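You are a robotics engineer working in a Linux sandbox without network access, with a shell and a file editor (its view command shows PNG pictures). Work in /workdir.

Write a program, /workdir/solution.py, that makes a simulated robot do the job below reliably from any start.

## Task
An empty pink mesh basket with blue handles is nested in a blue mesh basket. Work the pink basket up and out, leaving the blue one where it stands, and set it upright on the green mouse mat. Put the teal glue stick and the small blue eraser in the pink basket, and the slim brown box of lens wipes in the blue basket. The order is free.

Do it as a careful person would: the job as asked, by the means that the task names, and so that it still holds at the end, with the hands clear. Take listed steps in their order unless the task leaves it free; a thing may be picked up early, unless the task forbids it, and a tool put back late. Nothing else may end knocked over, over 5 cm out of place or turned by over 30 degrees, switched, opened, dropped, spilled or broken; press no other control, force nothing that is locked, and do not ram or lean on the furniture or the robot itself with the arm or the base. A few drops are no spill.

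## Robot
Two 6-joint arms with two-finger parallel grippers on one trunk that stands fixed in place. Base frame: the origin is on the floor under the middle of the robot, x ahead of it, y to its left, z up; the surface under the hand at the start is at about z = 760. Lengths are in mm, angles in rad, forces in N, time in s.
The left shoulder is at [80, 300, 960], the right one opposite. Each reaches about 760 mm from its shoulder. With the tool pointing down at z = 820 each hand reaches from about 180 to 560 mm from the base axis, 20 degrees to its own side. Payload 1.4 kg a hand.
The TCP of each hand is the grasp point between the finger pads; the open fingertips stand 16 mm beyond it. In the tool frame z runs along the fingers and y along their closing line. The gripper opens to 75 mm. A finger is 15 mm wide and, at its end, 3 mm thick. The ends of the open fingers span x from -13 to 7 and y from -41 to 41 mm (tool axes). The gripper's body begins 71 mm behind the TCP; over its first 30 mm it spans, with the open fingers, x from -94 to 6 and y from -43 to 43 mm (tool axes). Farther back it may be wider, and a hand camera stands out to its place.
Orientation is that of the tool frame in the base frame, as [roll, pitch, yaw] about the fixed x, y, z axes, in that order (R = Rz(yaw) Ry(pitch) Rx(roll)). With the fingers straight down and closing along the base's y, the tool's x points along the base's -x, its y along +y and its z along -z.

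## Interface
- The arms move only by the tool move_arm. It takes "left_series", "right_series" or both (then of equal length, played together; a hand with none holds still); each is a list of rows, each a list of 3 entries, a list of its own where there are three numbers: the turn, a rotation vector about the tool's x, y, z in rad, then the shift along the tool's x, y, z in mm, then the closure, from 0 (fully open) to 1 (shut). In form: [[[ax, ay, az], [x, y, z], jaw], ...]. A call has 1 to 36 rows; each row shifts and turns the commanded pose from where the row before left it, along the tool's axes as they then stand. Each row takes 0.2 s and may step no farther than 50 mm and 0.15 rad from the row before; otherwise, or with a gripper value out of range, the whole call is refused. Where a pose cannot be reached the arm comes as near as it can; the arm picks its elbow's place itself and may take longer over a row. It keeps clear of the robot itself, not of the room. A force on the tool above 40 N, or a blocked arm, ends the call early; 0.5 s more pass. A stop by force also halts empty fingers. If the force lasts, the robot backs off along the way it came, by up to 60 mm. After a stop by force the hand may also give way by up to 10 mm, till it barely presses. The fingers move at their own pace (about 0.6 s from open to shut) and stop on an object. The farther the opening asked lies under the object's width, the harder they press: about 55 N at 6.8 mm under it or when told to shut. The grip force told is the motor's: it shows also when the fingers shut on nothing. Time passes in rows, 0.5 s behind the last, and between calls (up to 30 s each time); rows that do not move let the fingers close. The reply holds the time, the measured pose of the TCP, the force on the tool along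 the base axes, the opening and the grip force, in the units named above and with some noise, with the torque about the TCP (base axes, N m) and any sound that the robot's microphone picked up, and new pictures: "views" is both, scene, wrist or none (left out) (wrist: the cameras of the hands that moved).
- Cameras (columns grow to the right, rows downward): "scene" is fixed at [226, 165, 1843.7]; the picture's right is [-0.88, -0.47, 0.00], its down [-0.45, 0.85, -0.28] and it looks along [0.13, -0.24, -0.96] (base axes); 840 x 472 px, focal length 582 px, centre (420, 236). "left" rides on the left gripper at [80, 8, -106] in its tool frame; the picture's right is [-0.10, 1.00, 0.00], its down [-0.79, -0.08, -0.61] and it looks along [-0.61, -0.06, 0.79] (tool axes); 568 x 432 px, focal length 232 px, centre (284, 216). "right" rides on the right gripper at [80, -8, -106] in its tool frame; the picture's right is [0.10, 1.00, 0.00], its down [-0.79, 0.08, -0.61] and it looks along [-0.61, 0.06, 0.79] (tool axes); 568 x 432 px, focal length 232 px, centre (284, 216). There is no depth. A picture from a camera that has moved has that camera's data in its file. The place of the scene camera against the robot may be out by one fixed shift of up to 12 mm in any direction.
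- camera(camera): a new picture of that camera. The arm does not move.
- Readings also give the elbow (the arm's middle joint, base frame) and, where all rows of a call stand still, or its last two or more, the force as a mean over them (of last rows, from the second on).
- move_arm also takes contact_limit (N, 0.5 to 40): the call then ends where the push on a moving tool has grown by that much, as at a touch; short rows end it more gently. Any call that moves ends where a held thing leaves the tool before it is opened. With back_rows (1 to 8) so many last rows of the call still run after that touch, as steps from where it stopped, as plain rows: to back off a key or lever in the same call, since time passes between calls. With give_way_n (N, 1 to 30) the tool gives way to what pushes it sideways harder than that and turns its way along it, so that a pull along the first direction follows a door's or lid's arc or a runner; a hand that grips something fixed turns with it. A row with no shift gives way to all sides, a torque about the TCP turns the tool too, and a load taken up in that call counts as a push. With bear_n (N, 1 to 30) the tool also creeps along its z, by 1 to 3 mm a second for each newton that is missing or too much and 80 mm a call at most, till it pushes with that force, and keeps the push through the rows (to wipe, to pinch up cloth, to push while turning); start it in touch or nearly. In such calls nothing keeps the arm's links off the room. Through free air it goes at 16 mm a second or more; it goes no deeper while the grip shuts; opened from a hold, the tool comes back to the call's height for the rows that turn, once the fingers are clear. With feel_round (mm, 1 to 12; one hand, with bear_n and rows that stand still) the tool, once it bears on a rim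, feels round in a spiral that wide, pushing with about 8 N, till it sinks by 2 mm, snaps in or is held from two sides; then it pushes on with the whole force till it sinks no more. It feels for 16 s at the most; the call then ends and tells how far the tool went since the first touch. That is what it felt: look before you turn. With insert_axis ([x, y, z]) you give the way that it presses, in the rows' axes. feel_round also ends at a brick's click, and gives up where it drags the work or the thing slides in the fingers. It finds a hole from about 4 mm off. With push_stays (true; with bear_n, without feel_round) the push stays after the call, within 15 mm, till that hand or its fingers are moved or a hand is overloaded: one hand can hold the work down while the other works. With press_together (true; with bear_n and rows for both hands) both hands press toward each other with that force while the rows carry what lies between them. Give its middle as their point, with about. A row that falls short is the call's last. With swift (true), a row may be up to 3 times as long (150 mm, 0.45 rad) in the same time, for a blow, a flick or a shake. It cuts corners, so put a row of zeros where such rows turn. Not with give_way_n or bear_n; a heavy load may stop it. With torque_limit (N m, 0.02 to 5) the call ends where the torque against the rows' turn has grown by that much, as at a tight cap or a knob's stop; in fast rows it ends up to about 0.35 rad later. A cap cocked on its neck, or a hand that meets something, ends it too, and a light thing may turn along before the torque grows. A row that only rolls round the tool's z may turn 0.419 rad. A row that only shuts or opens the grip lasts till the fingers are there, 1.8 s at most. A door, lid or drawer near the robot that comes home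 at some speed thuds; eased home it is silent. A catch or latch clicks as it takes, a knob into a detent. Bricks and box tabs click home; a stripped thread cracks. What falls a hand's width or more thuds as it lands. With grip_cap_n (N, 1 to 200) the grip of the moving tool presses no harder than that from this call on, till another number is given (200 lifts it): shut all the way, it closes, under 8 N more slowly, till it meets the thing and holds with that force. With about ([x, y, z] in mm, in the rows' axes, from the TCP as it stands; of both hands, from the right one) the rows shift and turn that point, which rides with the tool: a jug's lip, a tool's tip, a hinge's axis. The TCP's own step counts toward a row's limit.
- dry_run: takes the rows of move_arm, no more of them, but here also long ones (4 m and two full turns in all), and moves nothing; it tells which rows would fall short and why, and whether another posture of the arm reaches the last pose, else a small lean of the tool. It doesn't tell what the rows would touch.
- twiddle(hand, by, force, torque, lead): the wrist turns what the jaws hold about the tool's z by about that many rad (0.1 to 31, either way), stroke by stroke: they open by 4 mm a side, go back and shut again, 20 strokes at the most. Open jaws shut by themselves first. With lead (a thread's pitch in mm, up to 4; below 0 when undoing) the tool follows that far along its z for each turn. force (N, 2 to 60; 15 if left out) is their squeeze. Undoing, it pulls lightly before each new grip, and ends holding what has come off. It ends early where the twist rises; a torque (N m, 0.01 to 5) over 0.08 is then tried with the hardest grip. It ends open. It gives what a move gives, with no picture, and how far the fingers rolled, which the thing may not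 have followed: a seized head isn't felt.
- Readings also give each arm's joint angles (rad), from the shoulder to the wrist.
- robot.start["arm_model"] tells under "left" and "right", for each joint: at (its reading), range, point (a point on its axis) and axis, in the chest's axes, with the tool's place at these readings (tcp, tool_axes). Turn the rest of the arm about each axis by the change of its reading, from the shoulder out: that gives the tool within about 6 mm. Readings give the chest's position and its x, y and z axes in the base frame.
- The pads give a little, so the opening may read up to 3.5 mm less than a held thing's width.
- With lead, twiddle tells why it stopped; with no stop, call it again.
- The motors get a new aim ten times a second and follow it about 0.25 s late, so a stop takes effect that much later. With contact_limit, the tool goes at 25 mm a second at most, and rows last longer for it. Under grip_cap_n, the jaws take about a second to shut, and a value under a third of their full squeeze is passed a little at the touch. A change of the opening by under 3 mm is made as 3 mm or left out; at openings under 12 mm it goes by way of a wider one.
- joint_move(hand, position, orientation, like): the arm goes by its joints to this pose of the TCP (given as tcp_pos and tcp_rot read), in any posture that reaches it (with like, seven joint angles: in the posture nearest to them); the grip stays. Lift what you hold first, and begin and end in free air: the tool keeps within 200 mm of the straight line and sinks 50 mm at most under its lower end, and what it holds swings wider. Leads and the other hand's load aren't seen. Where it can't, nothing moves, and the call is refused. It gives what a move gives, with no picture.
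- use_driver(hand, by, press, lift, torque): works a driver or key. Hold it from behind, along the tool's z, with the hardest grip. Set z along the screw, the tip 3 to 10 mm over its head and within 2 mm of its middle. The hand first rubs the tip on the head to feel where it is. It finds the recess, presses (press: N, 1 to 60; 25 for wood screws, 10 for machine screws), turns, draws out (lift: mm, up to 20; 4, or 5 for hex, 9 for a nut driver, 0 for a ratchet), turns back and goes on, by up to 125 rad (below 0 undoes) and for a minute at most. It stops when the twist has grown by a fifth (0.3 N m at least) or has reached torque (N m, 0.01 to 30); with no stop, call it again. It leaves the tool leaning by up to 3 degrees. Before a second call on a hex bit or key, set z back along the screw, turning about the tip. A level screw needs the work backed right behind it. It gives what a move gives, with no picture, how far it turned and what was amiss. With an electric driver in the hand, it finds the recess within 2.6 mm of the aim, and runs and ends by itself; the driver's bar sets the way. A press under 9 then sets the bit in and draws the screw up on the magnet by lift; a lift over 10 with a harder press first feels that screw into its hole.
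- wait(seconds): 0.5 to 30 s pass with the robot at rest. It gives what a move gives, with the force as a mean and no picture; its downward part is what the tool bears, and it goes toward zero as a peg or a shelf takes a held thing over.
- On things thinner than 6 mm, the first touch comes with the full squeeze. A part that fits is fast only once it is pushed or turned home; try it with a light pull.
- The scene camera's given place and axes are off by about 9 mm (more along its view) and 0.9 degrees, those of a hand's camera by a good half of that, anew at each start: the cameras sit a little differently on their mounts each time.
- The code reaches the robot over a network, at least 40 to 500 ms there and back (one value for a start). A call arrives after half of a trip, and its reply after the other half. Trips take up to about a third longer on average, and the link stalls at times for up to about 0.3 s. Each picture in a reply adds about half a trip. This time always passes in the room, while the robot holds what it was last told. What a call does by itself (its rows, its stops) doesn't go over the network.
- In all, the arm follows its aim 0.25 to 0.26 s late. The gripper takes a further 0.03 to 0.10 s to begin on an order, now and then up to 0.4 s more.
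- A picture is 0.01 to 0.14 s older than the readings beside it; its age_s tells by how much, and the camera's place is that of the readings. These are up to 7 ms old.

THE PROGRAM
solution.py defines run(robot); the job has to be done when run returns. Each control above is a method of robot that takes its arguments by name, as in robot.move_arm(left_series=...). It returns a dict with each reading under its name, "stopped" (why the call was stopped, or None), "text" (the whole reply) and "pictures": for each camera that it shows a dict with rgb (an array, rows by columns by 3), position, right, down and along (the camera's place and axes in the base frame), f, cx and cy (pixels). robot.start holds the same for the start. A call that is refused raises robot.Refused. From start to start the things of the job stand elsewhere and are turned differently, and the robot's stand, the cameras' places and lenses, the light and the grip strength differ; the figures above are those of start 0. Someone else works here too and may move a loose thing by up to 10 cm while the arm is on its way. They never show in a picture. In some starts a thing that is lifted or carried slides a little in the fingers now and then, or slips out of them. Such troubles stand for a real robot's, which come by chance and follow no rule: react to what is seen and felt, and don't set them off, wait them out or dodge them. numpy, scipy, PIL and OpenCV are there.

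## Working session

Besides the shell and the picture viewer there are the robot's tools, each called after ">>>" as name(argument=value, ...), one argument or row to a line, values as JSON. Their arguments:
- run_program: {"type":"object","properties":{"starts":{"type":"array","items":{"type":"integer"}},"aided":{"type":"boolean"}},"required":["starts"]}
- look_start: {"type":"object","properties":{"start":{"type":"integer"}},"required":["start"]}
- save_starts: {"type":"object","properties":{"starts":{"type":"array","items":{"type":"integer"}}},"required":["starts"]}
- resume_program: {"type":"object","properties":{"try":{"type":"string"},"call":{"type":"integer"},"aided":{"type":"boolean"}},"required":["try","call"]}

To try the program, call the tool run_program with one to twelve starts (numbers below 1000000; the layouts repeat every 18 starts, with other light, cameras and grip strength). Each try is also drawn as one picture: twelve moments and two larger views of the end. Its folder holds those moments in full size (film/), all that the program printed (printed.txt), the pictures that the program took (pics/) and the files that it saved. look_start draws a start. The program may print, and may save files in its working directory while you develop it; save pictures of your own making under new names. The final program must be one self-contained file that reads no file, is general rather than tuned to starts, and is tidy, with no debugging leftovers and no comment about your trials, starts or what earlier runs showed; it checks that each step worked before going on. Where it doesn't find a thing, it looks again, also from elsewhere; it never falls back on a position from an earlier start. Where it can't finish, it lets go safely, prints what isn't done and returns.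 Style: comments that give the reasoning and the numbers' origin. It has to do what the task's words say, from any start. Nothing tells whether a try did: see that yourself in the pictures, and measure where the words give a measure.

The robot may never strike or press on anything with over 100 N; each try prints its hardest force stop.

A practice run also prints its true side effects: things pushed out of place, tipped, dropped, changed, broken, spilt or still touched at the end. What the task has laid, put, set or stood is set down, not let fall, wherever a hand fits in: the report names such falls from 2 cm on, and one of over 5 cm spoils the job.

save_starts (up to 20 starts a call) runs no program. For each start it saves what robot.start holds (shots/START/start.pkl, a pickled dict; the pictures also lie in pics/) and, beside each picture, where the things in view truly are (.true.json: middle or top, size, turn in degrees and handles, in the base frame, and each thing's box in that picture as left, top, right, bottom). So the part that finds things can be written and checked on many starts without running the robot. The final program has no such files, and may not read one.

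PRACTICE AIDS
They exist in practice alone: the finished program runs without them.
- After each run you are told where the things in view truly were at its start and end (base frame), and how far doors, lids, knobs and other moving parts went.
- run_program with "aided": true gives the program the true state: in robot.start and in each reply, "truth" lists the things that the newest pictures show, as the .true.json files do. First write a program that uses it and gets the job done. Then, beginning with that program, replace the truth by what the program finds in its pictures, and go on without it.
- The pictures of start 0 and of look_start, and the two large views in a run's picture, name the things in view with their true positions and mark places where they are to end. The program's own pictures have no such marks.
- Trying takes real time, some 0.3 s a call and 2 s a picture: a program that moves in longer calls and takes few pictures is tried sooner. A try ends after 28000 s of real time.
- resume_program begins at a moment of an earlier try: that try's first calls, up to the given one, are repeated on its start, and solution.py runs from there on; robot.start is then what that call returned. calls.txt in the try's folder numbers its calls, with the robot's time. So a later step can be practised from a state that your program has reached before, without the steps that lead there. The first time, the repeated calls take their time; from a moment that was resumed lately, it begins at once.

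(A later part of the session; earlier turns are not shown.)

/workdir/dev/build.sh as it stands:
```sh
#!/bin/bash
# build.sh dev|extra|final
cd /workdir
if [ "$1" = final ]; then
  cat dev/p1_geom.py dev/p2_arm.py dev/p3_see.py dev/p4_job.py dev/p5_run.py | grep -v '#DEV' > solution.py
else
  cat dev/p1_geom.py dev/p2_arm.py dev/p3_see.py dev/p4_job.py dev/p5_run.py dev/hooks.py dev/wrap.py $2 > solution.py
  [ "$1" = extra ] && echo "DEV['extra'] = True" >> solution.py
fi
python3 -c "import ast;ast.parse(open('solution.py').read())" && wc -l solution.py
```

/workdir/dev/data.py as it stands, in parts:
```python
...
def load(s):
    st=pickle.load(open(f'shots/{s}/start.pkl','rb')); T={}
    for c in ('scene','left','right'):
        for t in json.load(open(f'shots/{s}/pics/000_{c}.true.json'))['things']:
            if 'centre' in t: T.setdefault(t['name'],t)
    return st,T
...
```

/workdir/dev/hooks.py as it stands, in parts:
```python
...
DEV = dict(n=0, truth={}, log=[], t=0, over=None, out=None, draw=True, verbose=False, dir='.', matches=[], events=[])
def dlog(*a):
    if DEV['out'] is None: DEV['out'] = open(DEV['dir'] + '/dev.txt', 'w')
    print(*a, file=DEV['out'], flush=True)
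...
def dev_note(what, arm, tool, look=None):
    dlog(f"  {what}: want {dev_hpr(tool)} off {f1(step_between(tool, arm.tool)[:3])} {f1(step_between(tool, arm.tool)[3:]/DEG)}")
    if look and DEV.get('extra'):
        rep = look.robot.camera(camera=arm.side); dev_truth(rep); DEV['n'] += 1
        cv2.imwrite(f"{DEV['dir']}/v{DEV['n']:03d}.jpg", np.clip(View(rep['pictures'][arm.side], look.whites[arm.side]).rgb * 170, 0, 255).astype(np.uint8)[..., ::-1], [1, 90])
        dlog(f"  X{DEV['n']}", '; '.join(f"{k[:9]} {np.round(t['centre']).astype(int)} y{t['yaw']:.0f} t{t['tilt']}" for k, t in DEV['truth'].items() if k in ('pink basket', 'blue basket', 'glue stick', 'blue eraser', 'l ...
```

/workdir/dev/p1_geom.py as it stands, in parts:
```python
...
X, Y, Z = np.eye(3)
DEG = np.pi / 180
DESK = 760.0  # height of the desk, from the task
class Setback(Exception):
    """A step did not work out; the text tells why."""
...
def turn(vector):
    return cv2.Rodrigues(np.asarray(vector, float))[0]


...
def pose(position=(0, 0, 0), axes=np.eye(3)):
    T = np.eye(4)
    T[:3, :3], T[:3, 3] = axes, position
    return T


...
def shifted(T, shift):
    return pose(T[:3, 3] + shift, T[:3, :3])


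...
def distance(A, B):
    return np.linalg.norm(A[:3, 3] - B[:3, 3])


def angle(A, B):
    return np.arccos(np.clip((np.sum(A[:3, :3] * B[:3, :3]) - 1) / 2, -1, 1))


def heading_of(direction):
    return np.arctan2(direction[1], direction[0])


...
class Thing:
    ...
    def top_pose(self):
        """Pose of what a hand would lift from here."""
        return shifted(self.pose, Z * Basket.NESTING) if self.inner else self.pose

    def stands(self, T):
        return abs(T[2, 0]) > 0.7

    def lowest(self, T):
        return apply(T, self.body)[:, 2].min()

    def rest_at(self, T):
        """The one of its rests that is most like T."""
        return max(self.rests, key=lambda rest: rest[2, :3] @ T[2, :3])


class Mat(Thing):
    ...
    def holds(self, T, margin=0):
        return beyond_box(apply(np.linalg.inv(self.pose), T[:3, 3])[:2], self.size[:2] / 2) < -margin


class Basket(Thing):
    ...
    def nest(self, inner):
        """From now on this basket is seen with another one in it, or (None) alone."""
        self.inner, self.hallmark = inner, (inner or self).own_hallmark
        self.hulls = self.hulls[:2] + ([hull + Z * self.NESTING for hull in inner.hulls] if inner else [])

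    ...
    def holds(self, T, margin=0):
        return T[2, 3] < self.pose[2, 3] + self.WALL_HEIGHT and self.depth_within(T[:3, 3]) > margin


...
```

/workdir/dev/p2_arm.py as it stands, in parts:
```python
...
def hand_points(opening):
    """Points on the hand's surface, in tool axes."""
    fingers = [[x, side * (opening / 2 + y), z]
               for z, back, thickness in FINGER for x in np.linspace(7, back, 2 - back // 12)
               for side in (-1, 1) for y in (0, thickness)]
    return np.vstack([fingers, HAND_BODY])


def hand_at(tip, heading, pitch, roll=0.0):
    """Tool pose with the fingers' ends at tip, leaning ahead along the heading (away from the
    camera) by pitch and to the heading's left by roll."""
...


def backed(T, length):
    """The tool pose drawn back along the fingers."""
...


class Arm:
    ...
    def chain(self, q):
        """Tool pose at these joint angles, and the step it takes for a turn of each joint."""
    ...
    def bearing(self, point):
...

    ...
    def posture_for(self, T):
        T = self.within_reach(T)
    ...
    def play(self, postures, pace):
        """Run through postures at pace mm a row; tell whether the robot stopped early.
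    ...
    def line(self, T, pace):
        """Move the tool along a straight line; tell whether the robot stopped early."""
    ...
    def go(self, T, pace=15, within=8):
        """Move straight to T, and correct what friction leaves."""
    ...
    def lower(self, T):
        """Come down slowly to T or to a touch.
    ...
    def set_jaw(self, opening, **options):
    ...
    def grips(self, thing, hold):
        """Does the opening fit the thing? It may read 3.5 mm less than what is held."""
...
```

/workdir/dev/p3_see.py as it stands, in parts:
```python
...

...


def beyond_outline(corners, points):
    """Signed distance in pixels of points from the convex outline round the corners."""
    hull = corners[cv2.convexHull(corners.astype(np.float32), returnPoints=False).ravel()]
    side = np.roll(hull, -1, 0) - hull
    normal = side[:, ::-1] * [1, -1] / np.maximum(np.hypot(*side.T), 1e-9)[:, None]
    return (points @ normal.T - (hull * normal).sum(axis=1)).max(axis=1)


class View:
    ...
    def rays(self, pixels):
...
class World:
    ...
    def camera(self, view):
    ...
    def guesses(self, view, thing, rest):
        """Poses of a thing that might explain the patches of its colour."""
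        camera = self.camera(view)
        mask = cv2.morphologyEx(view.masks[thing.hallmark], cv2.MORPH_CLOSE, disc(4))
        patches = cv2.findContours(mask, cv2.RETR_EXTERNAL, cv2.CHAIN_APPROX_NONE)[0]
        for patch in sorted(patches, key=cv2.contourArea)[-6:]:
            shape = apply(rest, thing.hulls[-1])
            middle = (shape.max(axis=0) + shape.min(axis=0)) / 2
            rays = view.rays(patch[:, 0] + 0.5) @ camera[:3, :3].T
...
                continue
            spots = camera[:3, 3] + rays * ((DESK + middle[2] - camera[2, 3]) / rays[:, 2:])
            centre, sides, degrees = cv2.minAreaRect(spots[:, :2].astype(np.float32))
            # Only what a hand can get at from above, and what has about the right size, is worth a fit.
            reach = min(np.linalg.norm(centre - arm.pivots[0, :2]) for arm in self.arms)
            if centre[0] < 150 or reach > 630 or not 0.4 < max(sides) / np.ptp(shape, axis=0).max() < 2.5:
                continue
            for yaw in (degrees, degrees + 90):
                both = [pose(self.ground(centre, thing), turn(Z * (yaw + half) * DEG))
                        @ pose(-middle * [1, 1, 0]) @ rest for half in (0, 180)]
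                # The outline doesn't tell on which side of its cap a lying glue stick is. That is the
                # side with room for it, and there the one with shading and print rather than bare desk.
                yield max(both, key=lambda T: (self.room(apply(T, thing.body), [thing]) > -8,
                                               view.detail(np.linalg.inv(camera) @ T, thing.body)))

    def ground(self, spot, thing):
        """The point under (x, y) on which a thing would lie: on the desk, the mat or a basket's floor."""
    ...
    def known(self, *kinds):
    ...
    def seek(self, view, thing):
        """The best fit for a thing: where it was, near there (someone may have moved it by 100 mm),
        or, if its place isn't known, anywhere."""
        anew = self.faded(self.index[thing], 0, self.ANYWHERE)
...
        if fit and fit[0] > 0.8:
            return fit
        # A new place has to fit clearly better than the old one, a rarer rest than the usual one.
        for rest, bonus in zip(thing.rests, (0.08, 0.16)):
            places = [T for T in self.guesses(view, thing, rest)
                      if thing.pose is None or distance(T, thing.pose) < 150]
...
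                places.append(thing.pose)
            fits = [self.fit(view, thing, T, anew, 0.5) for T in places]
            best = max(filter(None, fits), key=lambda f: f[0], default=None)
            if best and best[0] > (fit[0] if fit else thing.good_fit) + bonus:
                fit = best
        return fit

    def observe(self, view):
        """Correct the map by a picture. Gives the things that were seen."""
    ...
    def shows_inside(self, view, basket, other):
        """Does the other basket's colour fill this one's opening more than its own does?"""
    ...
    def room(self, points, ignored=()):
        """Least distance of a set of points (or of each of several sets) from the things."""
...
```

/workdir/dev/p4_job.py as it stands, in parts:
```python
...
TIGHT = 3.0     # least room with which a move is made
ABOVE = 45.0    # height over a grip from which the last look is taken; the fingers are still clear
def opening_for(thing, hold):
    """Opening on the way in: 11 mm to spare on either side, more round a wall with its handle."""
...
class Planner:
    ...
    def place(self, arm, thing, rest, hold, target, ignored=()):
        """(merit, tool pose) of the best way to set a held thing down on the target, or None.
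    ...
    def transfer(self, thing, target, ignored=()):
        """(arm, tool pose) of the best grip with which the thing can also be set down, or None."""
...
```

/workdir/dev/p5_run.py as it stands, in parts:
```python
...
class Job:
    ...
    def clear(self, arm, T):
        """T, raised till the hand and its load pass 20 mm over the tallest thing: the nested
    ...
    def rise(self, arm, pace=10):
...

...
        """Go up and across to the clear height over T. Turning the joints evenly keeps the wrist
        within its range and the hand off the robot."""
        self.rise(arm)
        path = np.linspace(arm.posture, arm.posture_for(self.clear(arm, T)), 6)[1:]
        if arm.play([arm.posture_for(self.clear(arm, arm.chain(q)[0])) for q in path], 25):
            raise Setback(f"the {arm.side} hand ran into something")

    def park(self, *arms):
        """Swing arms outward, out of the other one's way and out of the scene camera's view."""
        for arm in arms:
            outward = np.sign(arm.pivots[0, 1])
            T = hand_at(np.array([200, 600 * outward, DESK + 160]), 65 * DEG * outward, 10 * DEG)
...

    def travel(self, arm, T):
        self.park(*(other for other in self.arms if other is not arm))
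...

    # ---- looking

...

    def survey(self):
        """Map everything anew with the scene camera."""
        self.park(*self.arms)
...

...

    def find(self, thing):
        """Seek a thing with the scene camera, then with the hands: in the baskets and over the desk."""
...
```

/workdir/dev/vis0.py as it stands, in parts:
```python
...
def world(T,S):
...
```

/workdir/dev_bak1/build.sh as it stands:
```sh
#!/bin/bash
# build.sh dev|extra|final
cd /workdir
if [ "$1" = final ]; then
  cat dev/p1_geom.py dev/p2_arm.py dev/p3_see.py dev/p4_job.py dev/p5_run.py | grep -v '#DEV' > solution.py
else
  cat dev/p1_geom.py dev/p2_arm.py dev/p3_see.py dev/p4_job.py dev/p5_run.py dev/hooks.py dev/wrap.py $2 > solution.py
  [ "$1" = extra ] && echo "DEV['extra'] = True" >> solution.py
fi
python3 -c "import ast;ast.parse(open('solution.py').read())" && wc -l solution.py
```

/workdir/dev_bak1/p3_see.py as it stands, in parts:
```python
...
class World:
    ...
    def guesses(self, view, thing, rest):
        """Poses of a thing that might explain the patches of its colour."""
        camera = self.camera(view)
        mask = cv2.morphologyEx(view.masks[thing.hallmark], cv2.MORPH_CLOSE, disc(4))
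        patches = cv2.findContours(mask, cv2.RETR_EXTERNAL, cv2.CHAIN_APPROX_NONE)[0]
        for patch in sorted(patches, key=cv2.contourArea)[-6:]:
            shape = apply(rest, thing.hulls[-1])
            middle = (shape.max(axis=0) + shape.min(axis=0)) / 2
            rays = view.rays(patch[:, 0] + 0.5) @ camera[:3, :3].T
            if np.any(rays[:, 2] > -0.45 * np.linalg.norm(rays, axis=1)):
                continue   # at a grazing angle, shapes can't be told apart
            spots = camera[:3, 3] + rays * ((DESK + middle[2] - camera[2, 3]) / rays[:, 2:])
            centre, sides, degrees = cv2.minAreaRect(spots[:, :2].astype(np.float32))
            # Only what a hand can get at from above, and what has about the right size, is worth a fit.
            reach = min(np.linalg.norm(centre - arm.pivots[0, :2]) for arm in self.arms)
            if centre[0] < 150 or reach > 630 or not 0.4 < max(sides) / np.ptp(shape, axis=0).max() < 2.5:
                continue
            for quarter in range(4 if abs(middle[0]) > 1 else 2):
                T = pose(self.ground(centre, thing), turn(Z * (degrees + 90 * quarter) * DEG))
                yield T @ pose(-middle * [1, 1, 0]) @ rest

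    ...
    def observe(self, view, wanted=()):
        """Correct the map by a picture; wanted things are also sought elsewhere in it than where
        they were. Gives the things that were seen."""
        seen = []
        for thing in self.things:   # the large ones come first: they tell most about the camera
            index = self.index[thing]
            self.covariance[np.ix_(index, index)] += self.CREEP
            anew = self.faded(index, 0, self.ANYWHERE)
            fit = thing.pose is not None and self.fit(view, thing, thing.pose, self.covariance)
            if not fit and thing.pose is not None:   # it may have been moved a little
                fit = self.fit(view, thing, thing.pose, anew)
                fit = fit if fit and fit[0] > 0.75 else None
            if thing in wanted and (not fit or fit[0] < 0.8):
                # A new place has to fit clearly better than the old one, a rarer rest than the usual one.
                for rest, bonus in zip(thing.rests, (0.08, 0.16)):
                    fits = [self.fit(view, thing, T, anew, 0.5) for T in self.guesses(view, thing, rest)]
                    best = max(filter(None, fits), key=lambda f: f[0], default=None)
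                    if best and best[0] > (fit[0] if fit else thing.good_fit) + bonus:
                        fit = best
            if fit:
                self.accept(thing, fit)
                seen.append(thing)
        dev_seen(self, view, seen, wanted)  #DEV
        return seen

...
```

```bash
cd /workdir && cat > dev/ed.py <<'E'
def sub(p, pairs):
    p='/workdir/dev/'+p; s=open(p).read()
    for a,b in pairs:
        assert s.count(a)==1,(p,a,s.count(a))
        s=s.replace(a,b)
    open(p,'w').write(s)
def between(p,a,b,new):
    p='/workdir/dev/'+p; s=open(p).read(); i=s.index(a); j=s.index(b,i) if b else len(s); open(p,'w').write(s[:i]+new+s[j:])
E
python3 - <<'E'
import sys; sys.path.insert(0,'dev')
from ed import *
sub('p3_see.py',[
('''            if np.any(rays[:, 2] > -0.45 * np.linalg.norm(rays, axis=1)):
                continue   # at a grazing angle, shapes can't be told apart
''','''            if not steep(rays):
                continue
'''),
('''def beyond_outline(''','''def steep(rays):
    """Do these lines of sight fall by 27 degrees or more? At flatter ones shapes can't be told apart."""
    return np.all(rays[..., 2] < -0.45 * np.linalg.norm(rays, axis=-1))


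def beyond_outline('''),
('''            if thing.pose is not None and rest is thing.rest_at(thing.pose):
                places.append(thing.pose)
''','''            if in_sight and rest is thing.rest_at(thing.pose):
                places.append(thing.pose)
'''),
('''        fit = thing.pose is not None and self.fit(view, thing, thing.pose, self.covariance)
        if fit and fit[0] > 0.8:''','''        in_sight = thing.pose is not None and steep(thing.pose[:3, 3] - self.camera(view)[:3, 3])
        fit = in_sight and self.fit(view, thing, thing.pose, self.covariance)
        if fit and fit[0] > 0.8:'''),
])
between('p5_run.py','    def travel(self, arm, T):',None,'''    def swing(self, arm, T):
        """Go up and across to the clear height over T. Turning the joints evenly keeps the wrist
        within its range and the hand off the robot."""
        self.rise(arm)
        path = np.linspace(arm.posture, arm.posture_for(self.clear(arm, T)), 6)[1:]
        if arm.play([arm.posture_for(self.clear(arm, arm.chain(q)[0])) for q in path], 25):
            raise Setback(f"the {arm.side} hand ran into something")

    def park(self, *arms):
        """Swing arms outward, out of the other one's way and out of the scene camera's view."""
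        for arm in arms:
            outward = np.sign(arm.pivots[0, 1])
            T = hand_at(np.array([200, 600 * outward, DESK + 160]), 65 * DEG * outward, 10 * DEG)
            if distance(arm.tool, self.clear(arm, T)) > 60:
                self.swing(arm, T)

    def travel(self, arm, T):
        self.park(*(other for other in self.arms if other is not arm))
        self.swing(arm, T)

    # ---- looking

    def look(self, arm):
        return self.world.observe(self.world.view(arm))

    def survey(self):
        """Map everything anew with the scene camera."""
        self.park(*self.arms)
        view = self.world.view()
        if self.pink.pose is None and self.blue.pose is not None \\
                and self.world.shows_inside(view, self.blue, self.pink):
            self.blue.nest(self.pink)   # it has slipped back
        self.world.observe(view)

    def source(self, thing):
        """What stands for a thing on the map: the nested baskets are seen as one."""
        return self.blue if thing is self.blue.inner else thing

    def find(self, thing):
        """Seek a thing with the scene camera, then with the hands: in the baskets and over the desk."""
        if self.source(thing).pose is None:
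            self.survey()
        spots = [basket.pose[:2, 3] + X[:2] * 20 for basket in self.world.known(Basket) if isinstance(thing, Item)]
        # A hand's picture covers about 230 by 500 mm of the desk from this height.
        for x, y in spots + [(330, 400), (470, 400), (470, 130), (330, 130),
                             (330, -130), (470, -130), (470, -400), (330, -400)]:
            if self.source(thing).pose is not None:
                return
            arm = min(self.arms, key=lambda arm: abs(arm.pivots[0, 1] - y))
            tip = np.array([x, y, DESK + 160])
            self.travel(arm, hand_at(tip, arm.bearing(tip), 25 * DEG))
            self.look(arm)
        if self.source(thing).pose is None:
            raise Setback(f"the {thing.name} was not found")

    # ---- handling

    def pick(self, arm, thing, tool):
        """Take a thing (of nested baskets, the inner one) at the planned tool pose and lift it."""
        grip, hold = np.linalg.inv(thing.pose) @ tool, np.linalg.inv(tool) @ thing.top_pose()
        opening = opening_for(thing, hold)
        self.travel(arm, backed(shifted(tool, Z * ABOVE), 60))
        arm.set_jaw(opening)
        # Look, move over the thing and look again, till hand and thing are in line.
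        for _ in range(4):
            if thing not in self.look(arm):
                thing.pose = None
                raise Setback(f"the {thing.name} is not where it was")
            planned, tool = tool, thing.pose @ grip
            if distance(tool, planned) > 60 or angle(tool, planned) > 15 * DEG \\
                    or self.planner.room([tool], hand_points(opening), [thing])[0] < TIGHT - 2:
                raise Setback(f"things lie otherwise than planned round the {thing.name}")
            if distance(arm.tool, shifted(tool, Z * ABOVE)) < 13:
                break
            arm.go(shifted(tool, Z * ABOVE))
        dev_note('descend', arm, tool)  #DEV
        arm.lower(tool)
        dev_note('at grip', arm, tool, look=self.world)  #DEV
        if distance(arm.tool, tool) > 9:
            raise Setback(f"the fingers were stopped on their way round the {thing.name}")
        top = thing.inner or thing
        arm.set_jaw(0, grip_cap_n=top.squeeze)
        if not arm.grips(top, hold):
            arm.set_jaw(opening)
            raise Setback(f"the fingers did not close on the {top.name}")
        # Closing centres the thing between the fingers; along them it stays where it was.
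        hold[[0, 2], 3] = (np.linalg.inv(arm.tool) @ thing.top_pose())[[0, 2], 3]
        arm.load, arm.hold, top.pose = top, hold, None
        if thing.inner:
            thing.nest(None)
            self.rise(arm, pace=6)
            if thing not in self.look(arm):
                dlog('BLUE NOT SEEN')  #DEV
        self.rise(arm, pace=6)
        dev_note('lifted', arm, tool, look=self.world)  #DEV

    def put(self, arm, rest, target, ignored=()):
        """Set the held thing down on the target (None: on the bare desk) and check that it is there."""
        thing, looked_from, sought = arm.load, None, target is None
        for _ in range(7):
            plan = self.planner.place(arm, thing, rest, arm.hold, target, ignored)
            if plan is None:
                raise Setback(f"there is no room to set the {thing.name} down")
            tool = plan[1]
            dev_note('place', arm, tool)  #DEV
            if looked_from is None or distance(tool, looked_from) > 35 or angle(tool, looked_from) > 35 * DEG:
                self.travel(arm, tool)
                arm.go(self.clear(arm, tool))
                looked_from = tool
                if target not in self.look(arm) and not sought:   # someone may have moved it
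                    looked_from, sought, target.pose = None, True, None
                    self.find(target)
                continue
            arm.go(self.clear(arm, tool), within=5)
            arm.lower(shifted(tool, Z * -5))   # by as much as the floor's height may be off
            dev_note('down', arm, tool, look=self.world)  #DEV
            # The thing may have slid 15 mm down in the fingers, or may rest on an ignored one.
            if arm.tool[2, 3] < tool[2, 3] + 15 + sum(other.size[2] for other in ignored):
                self.release(arm, rest)
                if thing not in self.look(arm):
                    thing.pose = None
                return
            looked_from = None   # it met something above the floor: go up and look again
        raise Setback(f"the {thing.name} did not get down to its place")

    def release(self, arm, rest):
        thing, T = arm.load, arm.tool @ arm.hold
        arm.load = None
        yaw = heading_of((T @ np.linalg.inv(rest))[:3, 0])
        self.world.put(thing, pose(self.world.ground(T[:3, 3], thing), turn(Z * yaw)) @ rest)
        arm.set_jaw(opening_for(thing, arm.hold) - 8)
        self.rise(arm, pace=8)

    def move(self, thing, target):
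        """Bring a thing to its target; or, if something is in the way, put that aside."""
        self.find(thing)
        self.find(target)
        if self.is_done(thing):
            return
        source, ignored = self.source(thing), []
        plan = self.planner.transfer(source, target)
        for other in self.world.known(Item):
            if plan or other is thing or not self.planner.transfer(source, target, [other]):
                continue
            if self.is_done(other) and not other.stands(other.pose):   # the thing may lie on it in the basket
                ignored, plan = [other], self.planner.transfer(source, target, [other])
            elif aside := self.planner.transfer(other, None):
                source, target, plan = other, None, aside
        if plan is None:
            raise Setback(f"no grip was found for the {thing.name}")
        arm, rest = plan[0], source.rest_at(source.pose)
        try:
            self.pick(arm, source, plan[1])
            self.put(arm, rest, target, ignored)
        finally:
            if arm.load:
                self.let_go(arm, rest)

    def let_go(self, arm, rest):
        """Get rid of a load without dropping it: on a free spot, or else straight down."""
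        try:
            self.put(arm, rest, None)
        except Setback:
            if arm.load:
                arm.lower(shifted(arm.tool, Z * (DESK - 5 - arm.load.lowest(arm.tool @ arm.hold))))
                self.release(arm, rest)

    # ---- the whole

    def is_done(self, thing):
        target = self.goals[thing]
        if thing.pose is None or target.pose is None:
            return False
        return target.holds(thing.pose, thing.foot[1] / 2 if target is self.mat else 0)

    def work(self):
        """Work on the first open goal till a fresh survey shows none; six setbacks end a goal."""
        setbacks, surveyed = Counter(), False
        self.survey()
        for _ in range(40):
            # Nothing can be sorted while the baskets are nested.
            open_goals = [thing for thing in self.goals if not self.is_done(thing) and setbacks[thing] < 6
                          and (thing is self.pink or not self.blue.inner)]
            if not open_goals and surveyed:
                return
            surveyed = False
            try:
                if open_goals:
                    dlog('MOVE', open_goals[0].name)  #DEV
                    self.move(open_goals[0], self.goals[open_goals[0]])
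                else:
                    self.survey()
                    surveyed = True
            except Setback as setback:
                print(f"Setback: {setback}.")
                dlog('SETBACK', setback)  #DEV
                setbacks.update(open_goals[:1])


def run(robot):
    job = Job(robot)
    try:
        job.work()
    except (Setback, robot.Refused) as trouble:
        print(f"Gave up: {trouble}")
    for thing, target in job.goals.items():
        if not job.is_done(thing):
            print(f"Not done: the {thing.name} is not known to be on or in the {target.name}.")
''')
E
python3 dev/replay.py runs/008_start0; grep -c . off/008_start0/dev.txt; grep 'V88\|V42\|V46\|V2 ' off/008_start0/dev.txt | cut -c1-200; dev/build.sh extra
```

```text
82
  V2 right: gree q0.97/0.5 e[21 -3 -1]-0d; blue q0.79/0.9 e[17 -2 0]0d; box  q0.92/0.4 e[22 0 0]0d 
  V42 left: blue q0.91/0.6 e[6 0 0]0d; box  q0.81/0.9 e[9 0 0]0d 
  V46 left: blue q0.83/0.7 e[6 0 0]-0d 
  V88 left: blue q0.41/0.5 NO; box  q0.60/0.7 NO 
1284 solution.py
```

>>> run_program(
  starts=[0,1,2,3,4,5],
  aided=true,
)

```text
start 0: the program ran to its end; ended at 208 s after 103 calls; force stops 0; side effects: none; picture: runs/009_start0/film.png
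truly, at the start (base frame, mm): pink basket middle [490.0, 0.0, 839.0], turned -90.0 degrees; green mouse mat top [509.0, -287.0, 762.0], turned -88.0 degrees; glue stick middle [392.0, -314.0, 808.0], turned 148.0 degrees; pink basket top [490.0, 0.0, 803.0], turned -90.0 degrees; blue eraser middle [371.0, -192.0, 768.0], turned 50.0 degrees; lens wipes box middle [505.0, 225.0, 768.0], turned -71.0 degrees; blue basket top [490.0, 0.0, 763.0], turned -90.0 degrees; green mouse mat middle [540.0, -280.0, 761.0], turned -90.0 degrees; pink basket right handle middle [490.0, -61.0, 881.0], turned to -0.0 degrees (shut 0.0, open 100.0); pink basket left handle middle [490.0, 61.0, 881.0], turned to -0.0 degrees (shut 0.0, open 100.0); blue basket right handle middle [490.0, -61.0, 842.0], turned to -0.0 degrees (shut 0.0, open 100.0); blue basket left handle middle [490.0, 61.0, 842.0], turned to -0.0 degrees (shut 0.0, open 100.0); blue butterfly claw hair clip jaw middle [685.0, 272.0, 781.0], turned to -0.0 degrees (shut 0.0, open 52.0); blue butterfly claw hair clip middle [685.0, 272.0, 767.0], turned -115.0 degrees; blue basket middle [490.0, 0.0, 799.0], turned -90.0 degrees; black claw hair clip jaw middle [698.0, 194.0, 774.0], turned to -0.0 degrees (shut 0.0, open 52.0)
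truly, at the end (base frame, mm): pink basket middle [533.0, -279.0, 802.0], turned -90.0 degrees; green mouse mat top [509.0, -287.0, 762.0], turned -88.0 degrees; glue stick middle [519.0, -307.0, 814.0], turned 155.0 degrees; pink basket top [533.0, -279.0, 765.0], turned -90.0 degrees; blue eraser middle [537.0, -265.0, 773.0], turned 89.0 degrees; lens wipes box middle [505.0, 225.0, 768.0], turned -71.0 degrees; blue basket top [489.0, 0.0, 763.0], turned -90.0 degrees; pink basket right handle middle [533.0, -340.0, 844.0], turned to -0.0 degrees (shut 0.0, open 100.0)
truly, parts that move: pink basket right handle turns from 0 (shut) to 100 (open) degrees: -0 at the start, -0 to -0 on the way, -0 at the end; pink basket left handle turns from 0 (shut) to 100 (open) degrees: -0 at the start, -0 to -0 on the way, -0 at the end; blue basket right handle turns from 0 (shut) to 100 (open) degrees: -0 at the start, -0 to -0 on the way, -0 at the end; blue basket left handle turns from 0 (shut) to 100 (open) degrees: -0 at the start, -0 to -0 on the way, -0 at the end; blue butterfly claw hair clip jaw turns from 0 (shut) to 52 (open) degrees: -0 at the start, -0 to -0 on the way, -0 at the end; black claw hair clip jaw turns from 0 (shut) to 52 (open) degrees: -0 at the start, -0 to -0 on the way, -0 at the end; pink plush hair clip jaw turns from 0 (shut) to 24 (open) degrees: -0 at the start, -0 to -0 on the way, -0 at the end; cream spotted bow hair clip jaw turns from 0 (shut) to 24 (open) degrees: -0 at the start, -0 to -0 on the way, -0 at the end
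Setback: the glue stick slipped out of the fingers.
Setback: no grip was found for the box of lens wipes.
Setback: no grip was found for the box of lens wipes.
Setback: no grip was found for the box of lens wipes.
Setback: no grip was found for the box of lens wipes.
Setback: no grip was found for the box of lens wipes.
Setback: no grip was found for the box of lens wipes.
Not done: the box of lens wipes is not known to be on or in the blue basket.

start 1: the program ran to its end; ended at 260 s after 106 calls; force stops 0; side effects: none; picture: runs/009_start1/film.png
truly, at the start (base frame, mm): pink basket middle [540.0, 100.0, 839.0], turned -90.0 degrees; green mouse mat top [559.0, -187.0, 762.0], turned -88.0 degrees; glue stick middle [456.0, -104.0, 808.0], turned 122.0 degrees; pink basket top [540.0, 100.0, 803.0], turned -90.0 degrees; blue eraser middle [434.0, -303.0, 768.0], turned 105.0 degrees; lens wipes box middle [499.0, 366.0, 768.0], turned -100.0 degrees; blue basket top [540.0, 100.0, 763.0], turned -90.0 degrees; pink basket left handle middle [540.0, 161.0, 881.0], turned to -0.0 degrees (shut 0.0, open 100.0); blue basket left handle middle [540.0, 161.0, 842.0], turned to -0.0 degrees (shut 0.0, open 100.0); green mouse mat middle [590.0, -180.0, 761.0], turned -90.0 degrees; blue basket middle [540.0, 100.0, 799.0], turned -90.0 degrees; pink basket right handle middle [540.0, 39.0, 881.0], turned to -0.0 degrees (shut 0.0, open 100.0); blue basket right handle middle [540.0, 39.0, 842.0], turned to -0.0 degrees (shut 0.0, open 100.0); blue bow hair clip middle [724.0, 224.0, 767.0], turned -32.0 degrees; blue butterfly claw hair clip jaw middle [735.0, 372.0, 781.0], turned to -0.0 degrees (shut 0.0, open 52.0); blue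 butterfly claw hair clip middle [735.0, 372.0, 767.0], turned -115.0 degrees
truly, at the end (base frame, mm): pink basket middle [577.0, -178.0, 802.0], turned -93.0 degrees; glue stick middle [572.0, -150.0, 814.0], turned 127.0 degrees; pink basket top [577.0, -178.0, 765.0], turned -93.0 degrees; blue eraser middle [579.0, -192.0, 773.0], turned 88.0 degrees; lens wipes box middle [499.0, 366.0, 768.0], turned -100.0 degrees; blue basket top [538.0, 94.0, 763.0], turned -90.0 degrees
truly, parts that move: pink basket left handle turns from 0 (shut) to 100 (open) degrees: -0 at the start, -0 to -0 on the way, -0 at the end; blue basket left handle turns from 0 (shut) to 100 (open) degrees: -0 at the start, -0 to -0 on the way, -0 at the end; pink basket right handle turns from 0 (shut) to 100 (open) degrees: -0 at the start, -0 to -0 on the way, -0 at the end; blue basket right handle turns from 0 (shut) to 100 (open) degrees: -0 at the start, -0 to -0 on the way, -0 at the end; blue butterfly claw hair clip jaw turns from 0 (shut) to 52 (open) degrees: -0 at the start, -0 to -0 on the way, -0 at the end; black claw hair clip jaw turns from 0 (shut) to 52 (open) degrees: -0 at the start, -0 to -0 on the way, -0 at the end; cream spotted bow hair clip jaw turns from 0 (shut) to 24 (open) degrees: -0 at the start, -0 to -0 on the way, -0 at the end; pink plush hair clip jaw turns from 0 (shut) to 24 (open) degrees: -0 at the start, -0 to -0 on the way, -0 at the end
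Setback: no grip was found for the box of lens wipes.
Setback: no grip was found for the box of lens wipes.
Setback: no grip was found for the box of lens wipes.
Setback: no grip was found for the box of lens wipes.
Setback: no grip was found for the box of lens wipes.
Setback: no grip was found for the box of lens wipes.
Not done: the box of lens wipes is not known to be on or in the blue basket.

start 2: the program ran to its end; ended at 178 s after 87 calls; force stops 0; side effects: none; picture: runs/009_start2/film.png
truly, at the start (base frame, mm): pink basket middle [440.0, 100.0, 839.0], turned -90.0 degrees; green mouse mat top [459.0, -187.0, 762.0], turned -88.0 degrees; glue stick middle [318.0, 12.0, 808.0], turned -137.0 degrees; pink basket top [440.0, 100.0, 803.0], turned -90.0 degrees; blue eraser middle [342.0, -81.0, 768.0], turned 155.0 degrees; lens wipes box middle [392.0, 379.0, 768.0], turned 164.0 degrees; blue basket top [440.0, 100.0, 763.0], turned -90.0 degrees; pink basket left handle middle [440.0, 161.0, 881.0], turned to -0.0 degrees (shut 0.0, open 100.0); blue basket left handle middle [440.0, 161.0, 842.0], turned to -0.0 degrees (shut 0.0, open 100.0); green mouse mat middle [490.0, -180.0, 761.0], turned -90.0 degrees; blue basket middle [440.0, 100.0, 799.0], turned -90.0 degrees; pink basket right handle middle [440.0, 39.0, 881.0], turned to -0.0 degrees (shut 0.0, open 100.0); blue bow hair clip middle [624.0, 224.0, 767.0], turned -32.0 degrees; blue butterfly claw hair clip jaw middle [635.0, 372.0, 781.0], turned to -0.0 degrees (shut 0.0, open 52.0); blue basket right handle middle [440.0, 39.0, 842.0], turned to -0.0 degrees (shut 0.0, open 100.0); black claw hair clip jaw middle [648.0, 294.0, 774.0], turned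 to -0.0 degrees (shut 0.0, open 52.0)
truly, at the end (base frame, mm): pink basket middle [474.0, -176.0, 802.0], turned -90.0 degrees; green mouse mat top [459.0, -187.0, 762.0], turned -88.0 degrees; glue stick middle [467.0, -152.0, 814.0], turned -148.0 degrees; pink basket top [474.0, -176.0, 765.0], turned -90.0 degrees; blue eraser middle [477.0, -193.0, 773.0], turned 90.0 degrees; lens wipes box middle [392.0, 379.0, 768.0], turned 164.0 degrees; blue basket top [438.0, 96.0, 763.0], turned -90.0 degrees
truly, parts that move: pink basket left handle turns from 0 (shut) to 100 (open) degrees: -0 at the start, -0 to -0 on the way, -0 at the end; blue basket left handle turns from 0 (shut) to 100 (open) degrees: -0 at the start, -0 to -0 on the way, -0 at the end; pink basket right handle turns from 0 (shut) to 100 (open) degrees: -0 at the start, -0 to 4.9 on the way, 4.9 at the end; blue butterfly claw hair clip jaw turns from 0 (shut) to 52 (open) degrees: -0 at the start, -0 to -0 on the way, -0 at the end; blue basket right handle turns from 0 (shut) to 100 (open) degrees: -0 at the start, -0 to -0 on the way, -0 at the end; black claw hair clip jaw turns from 0 (shut) to 52 (open) degrees: -0 at the start, -0 to -0 on the way, -0 at the end; cream spotted bow hair clip jaw turns from 0 (shut) to 24 (open) degrees: -0 at the start, -0 to -0 on the way, -0 at the end; pink plush hair clip jaw turns from 0 (shut) to 24 (open) degrees: -0 at the start, -0 to -0 on the way, -0 at the end
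Setback: no grip was found for the box of lens wipes.
Setback: no grip was found for the box of lens wipes.
Setback: no grip was found for the box of lens wipes.
Setback: no grip was found for the box of lens wipes.
Setback: no grip was found for the box of lens wipes.
Setback: no grip was found for the box of lens wipes.
Not done: the box of lens wipes is not known to be on or in the blue basket.

start 3: the program ran to its end; ended at 237 s after 111 calls; force stops 0; side effects: none; picture: runs/009_start3/film.png
truly, at the start (base frame, mm): pink basket middle [490.0, 100.0, 839.0], turned -90.0 degrees; green mouse mat top [509.0, -187.0, 762.0], turned -88.0 degrees; glue stick middle [386.0, -27.0, 808.0], turned 15.0 degrees; pink basket top [490.0, 100.0, 803.0], turned -90.0 degrees; blue eraser middle [407.0, -192.0, 768.0], turned -81.0 degrees; lens wipes box middle [463.0, 418.0, 768.0], turned -163.0 degrees; blue basket top [490.0, 100.0, 763.0], turned -90.0 degrees; pink basket left handle middle [490.0, 161.0, 881.0], turned to -0.0 degrees (shut 0.0, open 100.0); blue basket left handle middle [490.0, 161.0, 842.0], turned to -0.0 degrees (shut 0.0, open 100.0); green mouse mat middle [540.0, -180.0, 761.0], turned -90.0 degrees; blue basket middle [490.0, 100.0, 799.0], turned -90.0 degrees; pink basket right handle middle [490.0, 39.0, 881.0], turned to -0.0 degrees (shut 0.0, open 100.0); blue basket right handle middle [490.0, 39.0, 842.0], turned to -0.0 degrees (shut 0.0, open 100.0); blue bow hair clip middle [674.0, 224.0, 767.0], turned -32.0 degrees; blue butterfly claw hair clip jaw middle [685.0, 372.0, 781.0], turned to -0.0 degrees (shut 0.0, open 52.0); blue butterfly claw hair clip middle [685.0, 372.0, 767.0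], turned -115.0 degrees
truly, at the end (base frame, mm): pink basket middle [523.0, -184.0, 802.0], turned -89.0 degrees; green mouse mat top [509.0, -187.0, 762.0], turned -88.0 degrees; glue stick middle [518.0, -159.0, 814.0], turned 22.0 degrees; blue eraser middle [527.0, -201.0, 773.0], turned -89.0 degrees; lens wipes box middle [463.0, 418.0, 768.0], turned -163.0 degrees; blue basket top [488.0, 97.0, 763.0], turned -90.0 degrees
truly, parts that move: pink basket left handle turns from 0 (shut) to 100 (open) degrees: -0 at the start, -0 to -0 on the way, -0 at the end; blue basket left handle turns from 0 (shut) to 100 (open) degrees: -0 at the start, -0 to -0 on the way, -0 at the end; pink basket right handle turns from 0 (shut) to 100 (open) degrees: -0 at the start, -0 to -0 on the way, -0 at the end; blue basket right handle turns from 0 (shut) to 100 (open) degrees: -0 at the start, -0 to -0 on the way, -0 at the end; blue butterfly claw hair clip jaw turns from 0 (shut) to 52 (open) degrees: -0 at the start, -0 to -0 on the way, -0 at the end; black claw hair clip jaw turns from 0 (shut) to 52 (open) degrees: -0 at the start, -0 to -0 on the way, -0 at the end; pink plush hair clip jaw turns from 0 (shut) to 24 (open) degrees: -0 at the start, -0 to -0 on the way, -0 at the end; silver bow hair clip jaw turns from 0 (shut) to 24 (open) degrees: -0 at the start, -0 to -0 on the way, -0 at the end
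Setback: there is no room to set the eraser down.
Setback: no grip was found for the box of lens wipes.
Setback: no grip was found for the box of lens wipes.
Setback: no grip was found for the box of lens wipes.
Setback: no grip was found for the box of lens wipes.
Setback: no grip was found for the box of lens wipes.
Setback: no grip was found for the box of lens wipes.
Not done: the box of lens wipes is not known to be on or in the blue basket.

start 4: the program ran to its end; ended at 198 s after 95 calls; force stops 0; side effects: none; picture: runs/009_start4/film.png
truly, at the start (base frame, mm): pink basket middle [490.0, 0.0, 839.0], turned -90.0 degrees; green mouse mat top [509.0, -287.0, 762.0], turned -88.0 degrees; glue stick middle [399.0, -200.0, 808.0], turned 43.0 degrees; pink basket top [490.0, 0.0, 803.0], turned -90.0 degrees; blue eraser middle [364.0, -362.0, 768.0], turned 120.0 degrees; lens wipes box middle [519.0, 207.0, 768.0], turned 16.0 degrees; blue basket top [490.0, 0.0, 763.0], turned -90.0 degrees; green mouse mat middle [540.0, -280.0, 761.0], turned -90.0 degrees; pink basket right handle middle [490.0, -61.0, 881.0], turned to -0.0 degrees (shut 0.0, open 100.0); blue basket right handle middle [490.0, -61.0, 842.0], turned to -0.0 degrees (shut 0.0, open 100.0); pink basket left handle middle [490.0, 61.0, 881.0], turned to -0.0 degrees (shut 0.0, open 100.0); blue basket left handle middle [490.0, 61.0, 842.0], turned to -0.0 degrees (shut 0.0, open 100.0); blue butterfly claw hair clip jaw middle [685.0, 272.0, 781.0], turned to -0.0 degrees (shut 0.0, open 52.0); blue butterfly claw hair clip middle [685.0, 272.0, 767.0], turned -115.0 degrees; blue basket middle [490.0, 0.0, 799.0], turned -90.0 degrees; black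 claw hair clip jaw middle [698.0, 194.0, 774.0], turned to -0.0 degrees (shut 0.0, open 52.0)
truly, at the end (base frame, mm): pink basket middle [527.0, -277.0, 802.0], turned -90.0 degrees; green mouse mat top [509.0, -287.0, 762.0], turned -88.0 degrees; glue stick middle [515.0, -249.0, 814.0], turned 26.0 degrees; blue eraser middle [533.0, -291.0, 773.0], turned 91.0 degrees; lens wipes box middle [519.0, 207.0, 768.0], turned 16.0 degrees; blue basket top [488.0, 1.0, 763.0], turned -90.0 degrees; pink basket right handle middle [528.0, -338.0, 844.0], turned to 0.0 degrees (shut 0.0, open 100.0)
truly, parts that move: pink basket right handle turns from 0 (shut) to 100 (open) degrees: -0 at the start, -0 to 0.2 on the way, 0 at the end; blue basket right handle turns from 0 (shut) to 100 (open) degrees: -0 at the start, -0 to -0 on the way, -0 at the end; pink basket left handle turns from 0 (shut) to 100 (open) degrees: -0 at the start, -0 to -0 on the way, -0 at the end; blue basket left handle turns from 0 (shut) to 100 (open) degrees: -0 at the start, -0 to -0 on the way, -0 at the end; blue butterfly claw hair clip jaw turns from 0 (shut) to 52 (open) degrees: -0 at the start, -0 to -0 on the way, -0 at the end; black claw hair clip jaw turns from 0 (shut) to 52 (open) degrees: -0 at the start, -0 to -0 on the way, -0 at the end; pink plush hair clip jaw turns from 0 (shut) to 24 (open) degrees: -0 at the start, -0 to -0 on the way, -0 at the end; silver bow hair clip jaw turns from 0 (shut) to 24 (open) degrees: -0 at the start, -0 to -0 on the way, -0 at the end
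Setback: the blue basket is not where it was.
Setback: no grip was found for the box of lens wipes.
Setback: no grip was found for the box of lens wipes.
Setback: no grip was found for the box of lens wipes.
Setback: no grip was found for the box of lens wipes.
Setback: no grip was found for the box of lens wipes.
Setback: no grip was found for the box of lens wipes.
Not done: the box of lens wipes is not known to be on or in the blue basket.

start 5: the program ran to its end; ended at 173 s after 87 calls; force stops 0; side effects: none; picture: runs/009_start5/film.png
truly, at the start (base frame, mm): pink basket middle [440.0, 100.0, 839.0], turned -90.0 degrees; green mouse mat top [459.0, -187.0, 762.0], turned -88.0 degrees; glue stick middle [436.0, -34.0, 808.0], turned -145.0 degrees; pink basket top [440.0, 100.0, 803.0], turned -90.0 degrees; blue eraser middle [328.0, -127.0, 768.0], turned -45.0 degrees; lens wipes box middle [478.0, 297.0, 768.0], turned -131.0 degrees; blue basket top [440.0, 100.0, 763.0], turned -90.0 degrees; pink basket left handle middle [440.0, 161.0, 881.0], turned to -0.0 degrees (shut 0.0, open 100.0); blue basket left handle middle [440.0, 161.0, 842.0], turned to -0.0 degrees (shut 0.0, open 100.0); green mouse mat middle [490.0, -180.0, 761.0], turned -90.0 degrees; blue basket middle [440.0, 100.0, 799.0], turned -90.0 degrees; pink basket right handle middle [440.0, 39.0, 881.0], turned to -0.0 degrees (shut 0.0, open 100.0); blue basket right handle middle [440.0, 39.0, 842.0], turned to -0.0 degrees (shut 0.0, open 100.0); blue bow hair clip middle [624.0, 224.0, 767.0], turned -32.0 degrees; blue bow hair clip jaw middle [625.0, 225.0, 761.0], turned to -0.0 degrees (shut 0.0, open 24.0); blue butterfly claw hair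 clip jaw middle [635.0, 372.0, 781.0], turned to -0.0 degrees (shut 0.0, open 52.0)
truly, at the end (base frame, mm): pink basket middle [480.0, -177.0, 802.0], turned -90.0 degrees; green mouse mat top [459.0, -187.0, 762.0], turned -88.0 degrees; glue stick middle [464.0, -148.0, 814.0], turned -154.0 degrees; pink basket top [480.0, -177.0, 765.0], turned -90.0 degrees; blue eraser middle [483.0, -194.0, 773.0], turned -90.0 degrees; lens wipes box middle [478.0, 297.0, 768.0], turned -131.0 degrees; blue basket top [438.0, 98.0, 763.0], turned -91.0 degrees
truly, parts that move: pink basket left handle turns from 0 (shut) to 100 (open) degrees: -0 at the start, -0 to -0 on the way, -0 at the end; blue basket left handle turns from 0 (shut) to 100 (open) degrees: -0 at the start, -0 to -0 on the way, -0 at the end; pink basket right handle turns from 0 (shut) to 100 (open) degrees: -0 at the start, -0 to -0 on the way, -0 at the end; blue basket right handle turns from 0 (shut) to 100 (open) degrees: -0 at the start, -0 to -0 on the way, -0 at the end; blue bow hair clip jaw turns from 0 (shut) to 24 (open) degrees: -0 at the start, -0 to -0 on the way, -0 at the end; blue butterfly claw hair clip jaw turns from 0 (shut) to 52 (open) degrees: -0 at the start, -0 to -0 on the way, -0 at the end; black claw hair clip jaw turns from 0 (shut) to 52 (open) degrees: -0 at the start, -0 to -0 on the way, -0 at the end; cream spotted bow hair clip jaw turns from 0 (shut) to 24 (open) degrees: -0 at the start, -0 to -0 on the way, -0 at the end
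Setback: no grip was found for the box of lens wipes.
Setback: no grip was found for the box of lens wipes.
Setback: no grip was found for the box of lens wipes.
Setback: no grip was found for the box of lens wipes.
Setback: no grip was found for the box of lens wipes.
Setback: no grip was found for the box of lens wipes.
Not done: the box of lens wipes is not known to be on or in the blue basket.
```

```bash
cd /workdir
cat dev/t16.py; grep -h 'BLUE NOT' runs/009*/dev.txt | wc -l; for s in 0 1 2 3 4 5; do grep -B1 -m1 'lifted' runs/009_start$s/dev.txt | head -1 | cut -c1-150;  grep -m1 -A1 'load pink' runs/009_start$s/dev.txt | cut -c1-170; done
```

```text
from data import load,STARTS
import numpy as np,sys,time,pickle
exec(''.join(open(f'dev/{n}.py').read() for n in('p1_geom','p2_arm','p3_see','p4_job','hooks')))
DEV['dir']='off'
class R: pass
for s in (list(map(int,sys.argv[1:])) or range(18)):
    st,T=load(s); T2=load(s+18)[1]; T={**T2,**T}; r=R(); r.start=st
    arms=[Arm(r,h) for h in('right','left')]
    mat,blue,pink,box,er,stick=things=[Mat(),Basket('blue basket','slate'),Basket('pink basket','pink'),Item('box of lens wipes',(112.,36.,17.),'brown',10),Item('eraser',(56.,27.,16.),'blue',15,True),Stick()]
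    w=World(r,arms,things); P=Planner(w); blue.nest(pink)
    def at(n,dy=0): t=T[n]; return pose([*t['centre'][:2],DESK],turn(Z*(t['yaw']+dy)*DEG))
    mat.pose=at('green mouse mat'); blue.pose=at('blue basket' if 'blue basket' in T else 'pink basket'); box.pose=at('lens wipes box')@box.rests[0]; er.pose=at('blue eraser',90)@er.rests[0]; stick.pose=at('glue stick')@stick.rests[0]
    print('==',s)
    for thing,seen,target in((pink,blue,mat),(er,er,pink),(stick,stick,pink),(box,box,blue)):
        t0=time.process_time(); p=P.transfer(thing,seen,target)
        if not p: print('  ',thing.name,'NO PLAN'); continue
        arm,tool=p; T0=seen.pose if seen is thing else shifted(seen.pose,Z*40); hold=np.linalg.inv(tool)@T0
        r1=P.room([tool],hand_points(opening_for(thing,hold)),[seen])[0]
        m,pl=P.place(arm,thing,thing.rest_at(T0),hold,target)
        r2=P.room([pl],hand_points(40),[thing])[0]; r3=w.room(apply(pl@hold,thing.body),[thing])
        thing.pose=pl@hold; tilt=np.arccos(min(1,np.abs(thing.pose[2,:3]).max()))/DEG
        if thing is pink: blue.nest(None)
        print(f"   {thing.name[:5]} {arm.side[0]} {dev_hpr(tool)} room {r1:.0f} -> {dev_hpr(pl)} rooms {r2:.0f} {r3:.0f} at {np.round(apply(np.linalg.inv(target.pose),thing.pose[:3,3])[:2])} tilt {tilt:.0f} t={time.process_time()-t0:.1f}")
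0
  V5 right: gree q0.99/0.5 e[ 1 1 -1]-0d; blue q0.89/0.7 e[1 2 0]-0d; box  q0.99/0.6 e[4 6 0]0d 
    load pink basket q 0.23 [10.7 -1.6 -6.3] [-2.5  1.4  9. ] tilt 6 e[-10 -5 2]-7d tilt1
  V5 right: gree q0.99/0.5 e[ 1 1 -1]-0d; blue q0.89/0.7 e[1 2 0]-0d; box  q0.99/0.6 e[4 6 0]0d 
  V5 right: gree q1.00/0.5 e[ 4 5 -1]-0d; blue q0.92/0.4 e[5 8 0]0d -box 
    load pink basket q 0.53 [ 0.1 -0.6 -2.5] [-2.9 -0.7 -0.4] tilt 6 e[4 1 0]2d tilt5
  V5 right: gree q1.00/0.5 e[ 4 5 -1]-0d; blue q0.92/0.4 e[5 8 0]0d -box 
  V5 right: gree q0.99/0.5 e[ 5 -1 -1]0d; blue q0.88/0.7 e[4 2 0]0d; box  q0.94/0.7 e[4 3 0]1d 
    load pink basket q 0.32 [ 1.8 -0.7  1.4] [-8.6 -2.4  2.5] tilt 9 e[ 1 -7 -4]1d tilt2
  V5 right: gree q0.99/0.5 e[ 5 -1 -1]0d; blue q0.88/0.7 e[4 2 0]0d; box  q0.94/0.7 e[4 3 0]1d 
  V5 right: gree q0.99/0.5 e[-1 2 -1]-0d; blue q0.94/0.4 e[0 3 0]-0d; box  q0.89/0.5 e[1 7 0]-0d 
    load pink basket q 0.30 [ 8.2  0.1 -4.3] [-3.3 -2.   9.1] tilt 6 e[-10 -3 -1]-8d tilt2
  V5 right: gree q0.99/0.5 e[-1 2 -1]-0d; blue q0.94/0.4 e[0 3 0]-0d; box  q0.89/0.5 e[1 7 0]-0d 
  V7 right: gree q0.99/0.5 e[10 17 -1]-1d; blue q0.90/0.4 e[13 18 0]-0d; box  q0.65/0.5 e[16 22 0]-1d 
    load pink basket q 0.28 [ 0.9 -0.4 -2.6] [-5.7  6.1 -5.6] tilt 5 e[12 13 4]8d tilt1
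  V7 right: gree q0.99/0.5 e[10 17 -1]-1d; blue q0.90/0.4 e[13 18 0]-0d; box  q0.65/0.5 e[16 22 0]-1d 
  V5 right: gree q1.00/0.4 e[ 22 -12 -1]-0d; blue q0.81/0.6 e[ 22 -11 0]1d; box  q0.05/0.7 NO; glue q0.92/1.0 e[ 21 -12 0] 
    load pink basket q 0.28 [-1.9 -0.6 -0.5] [-7.6  4.8 -7.1] tilt 5 e[ 24 -17 2]10d tilt1
  V5 right: gree q1.00/0.4 e[ 22 -12 -1]-0d; blue q0.81/0.6 e[ 22 -11 0]1d; box  q0.05/0.7 NO; glue q0.92/1.0 e[ 21 -12 0] 
```

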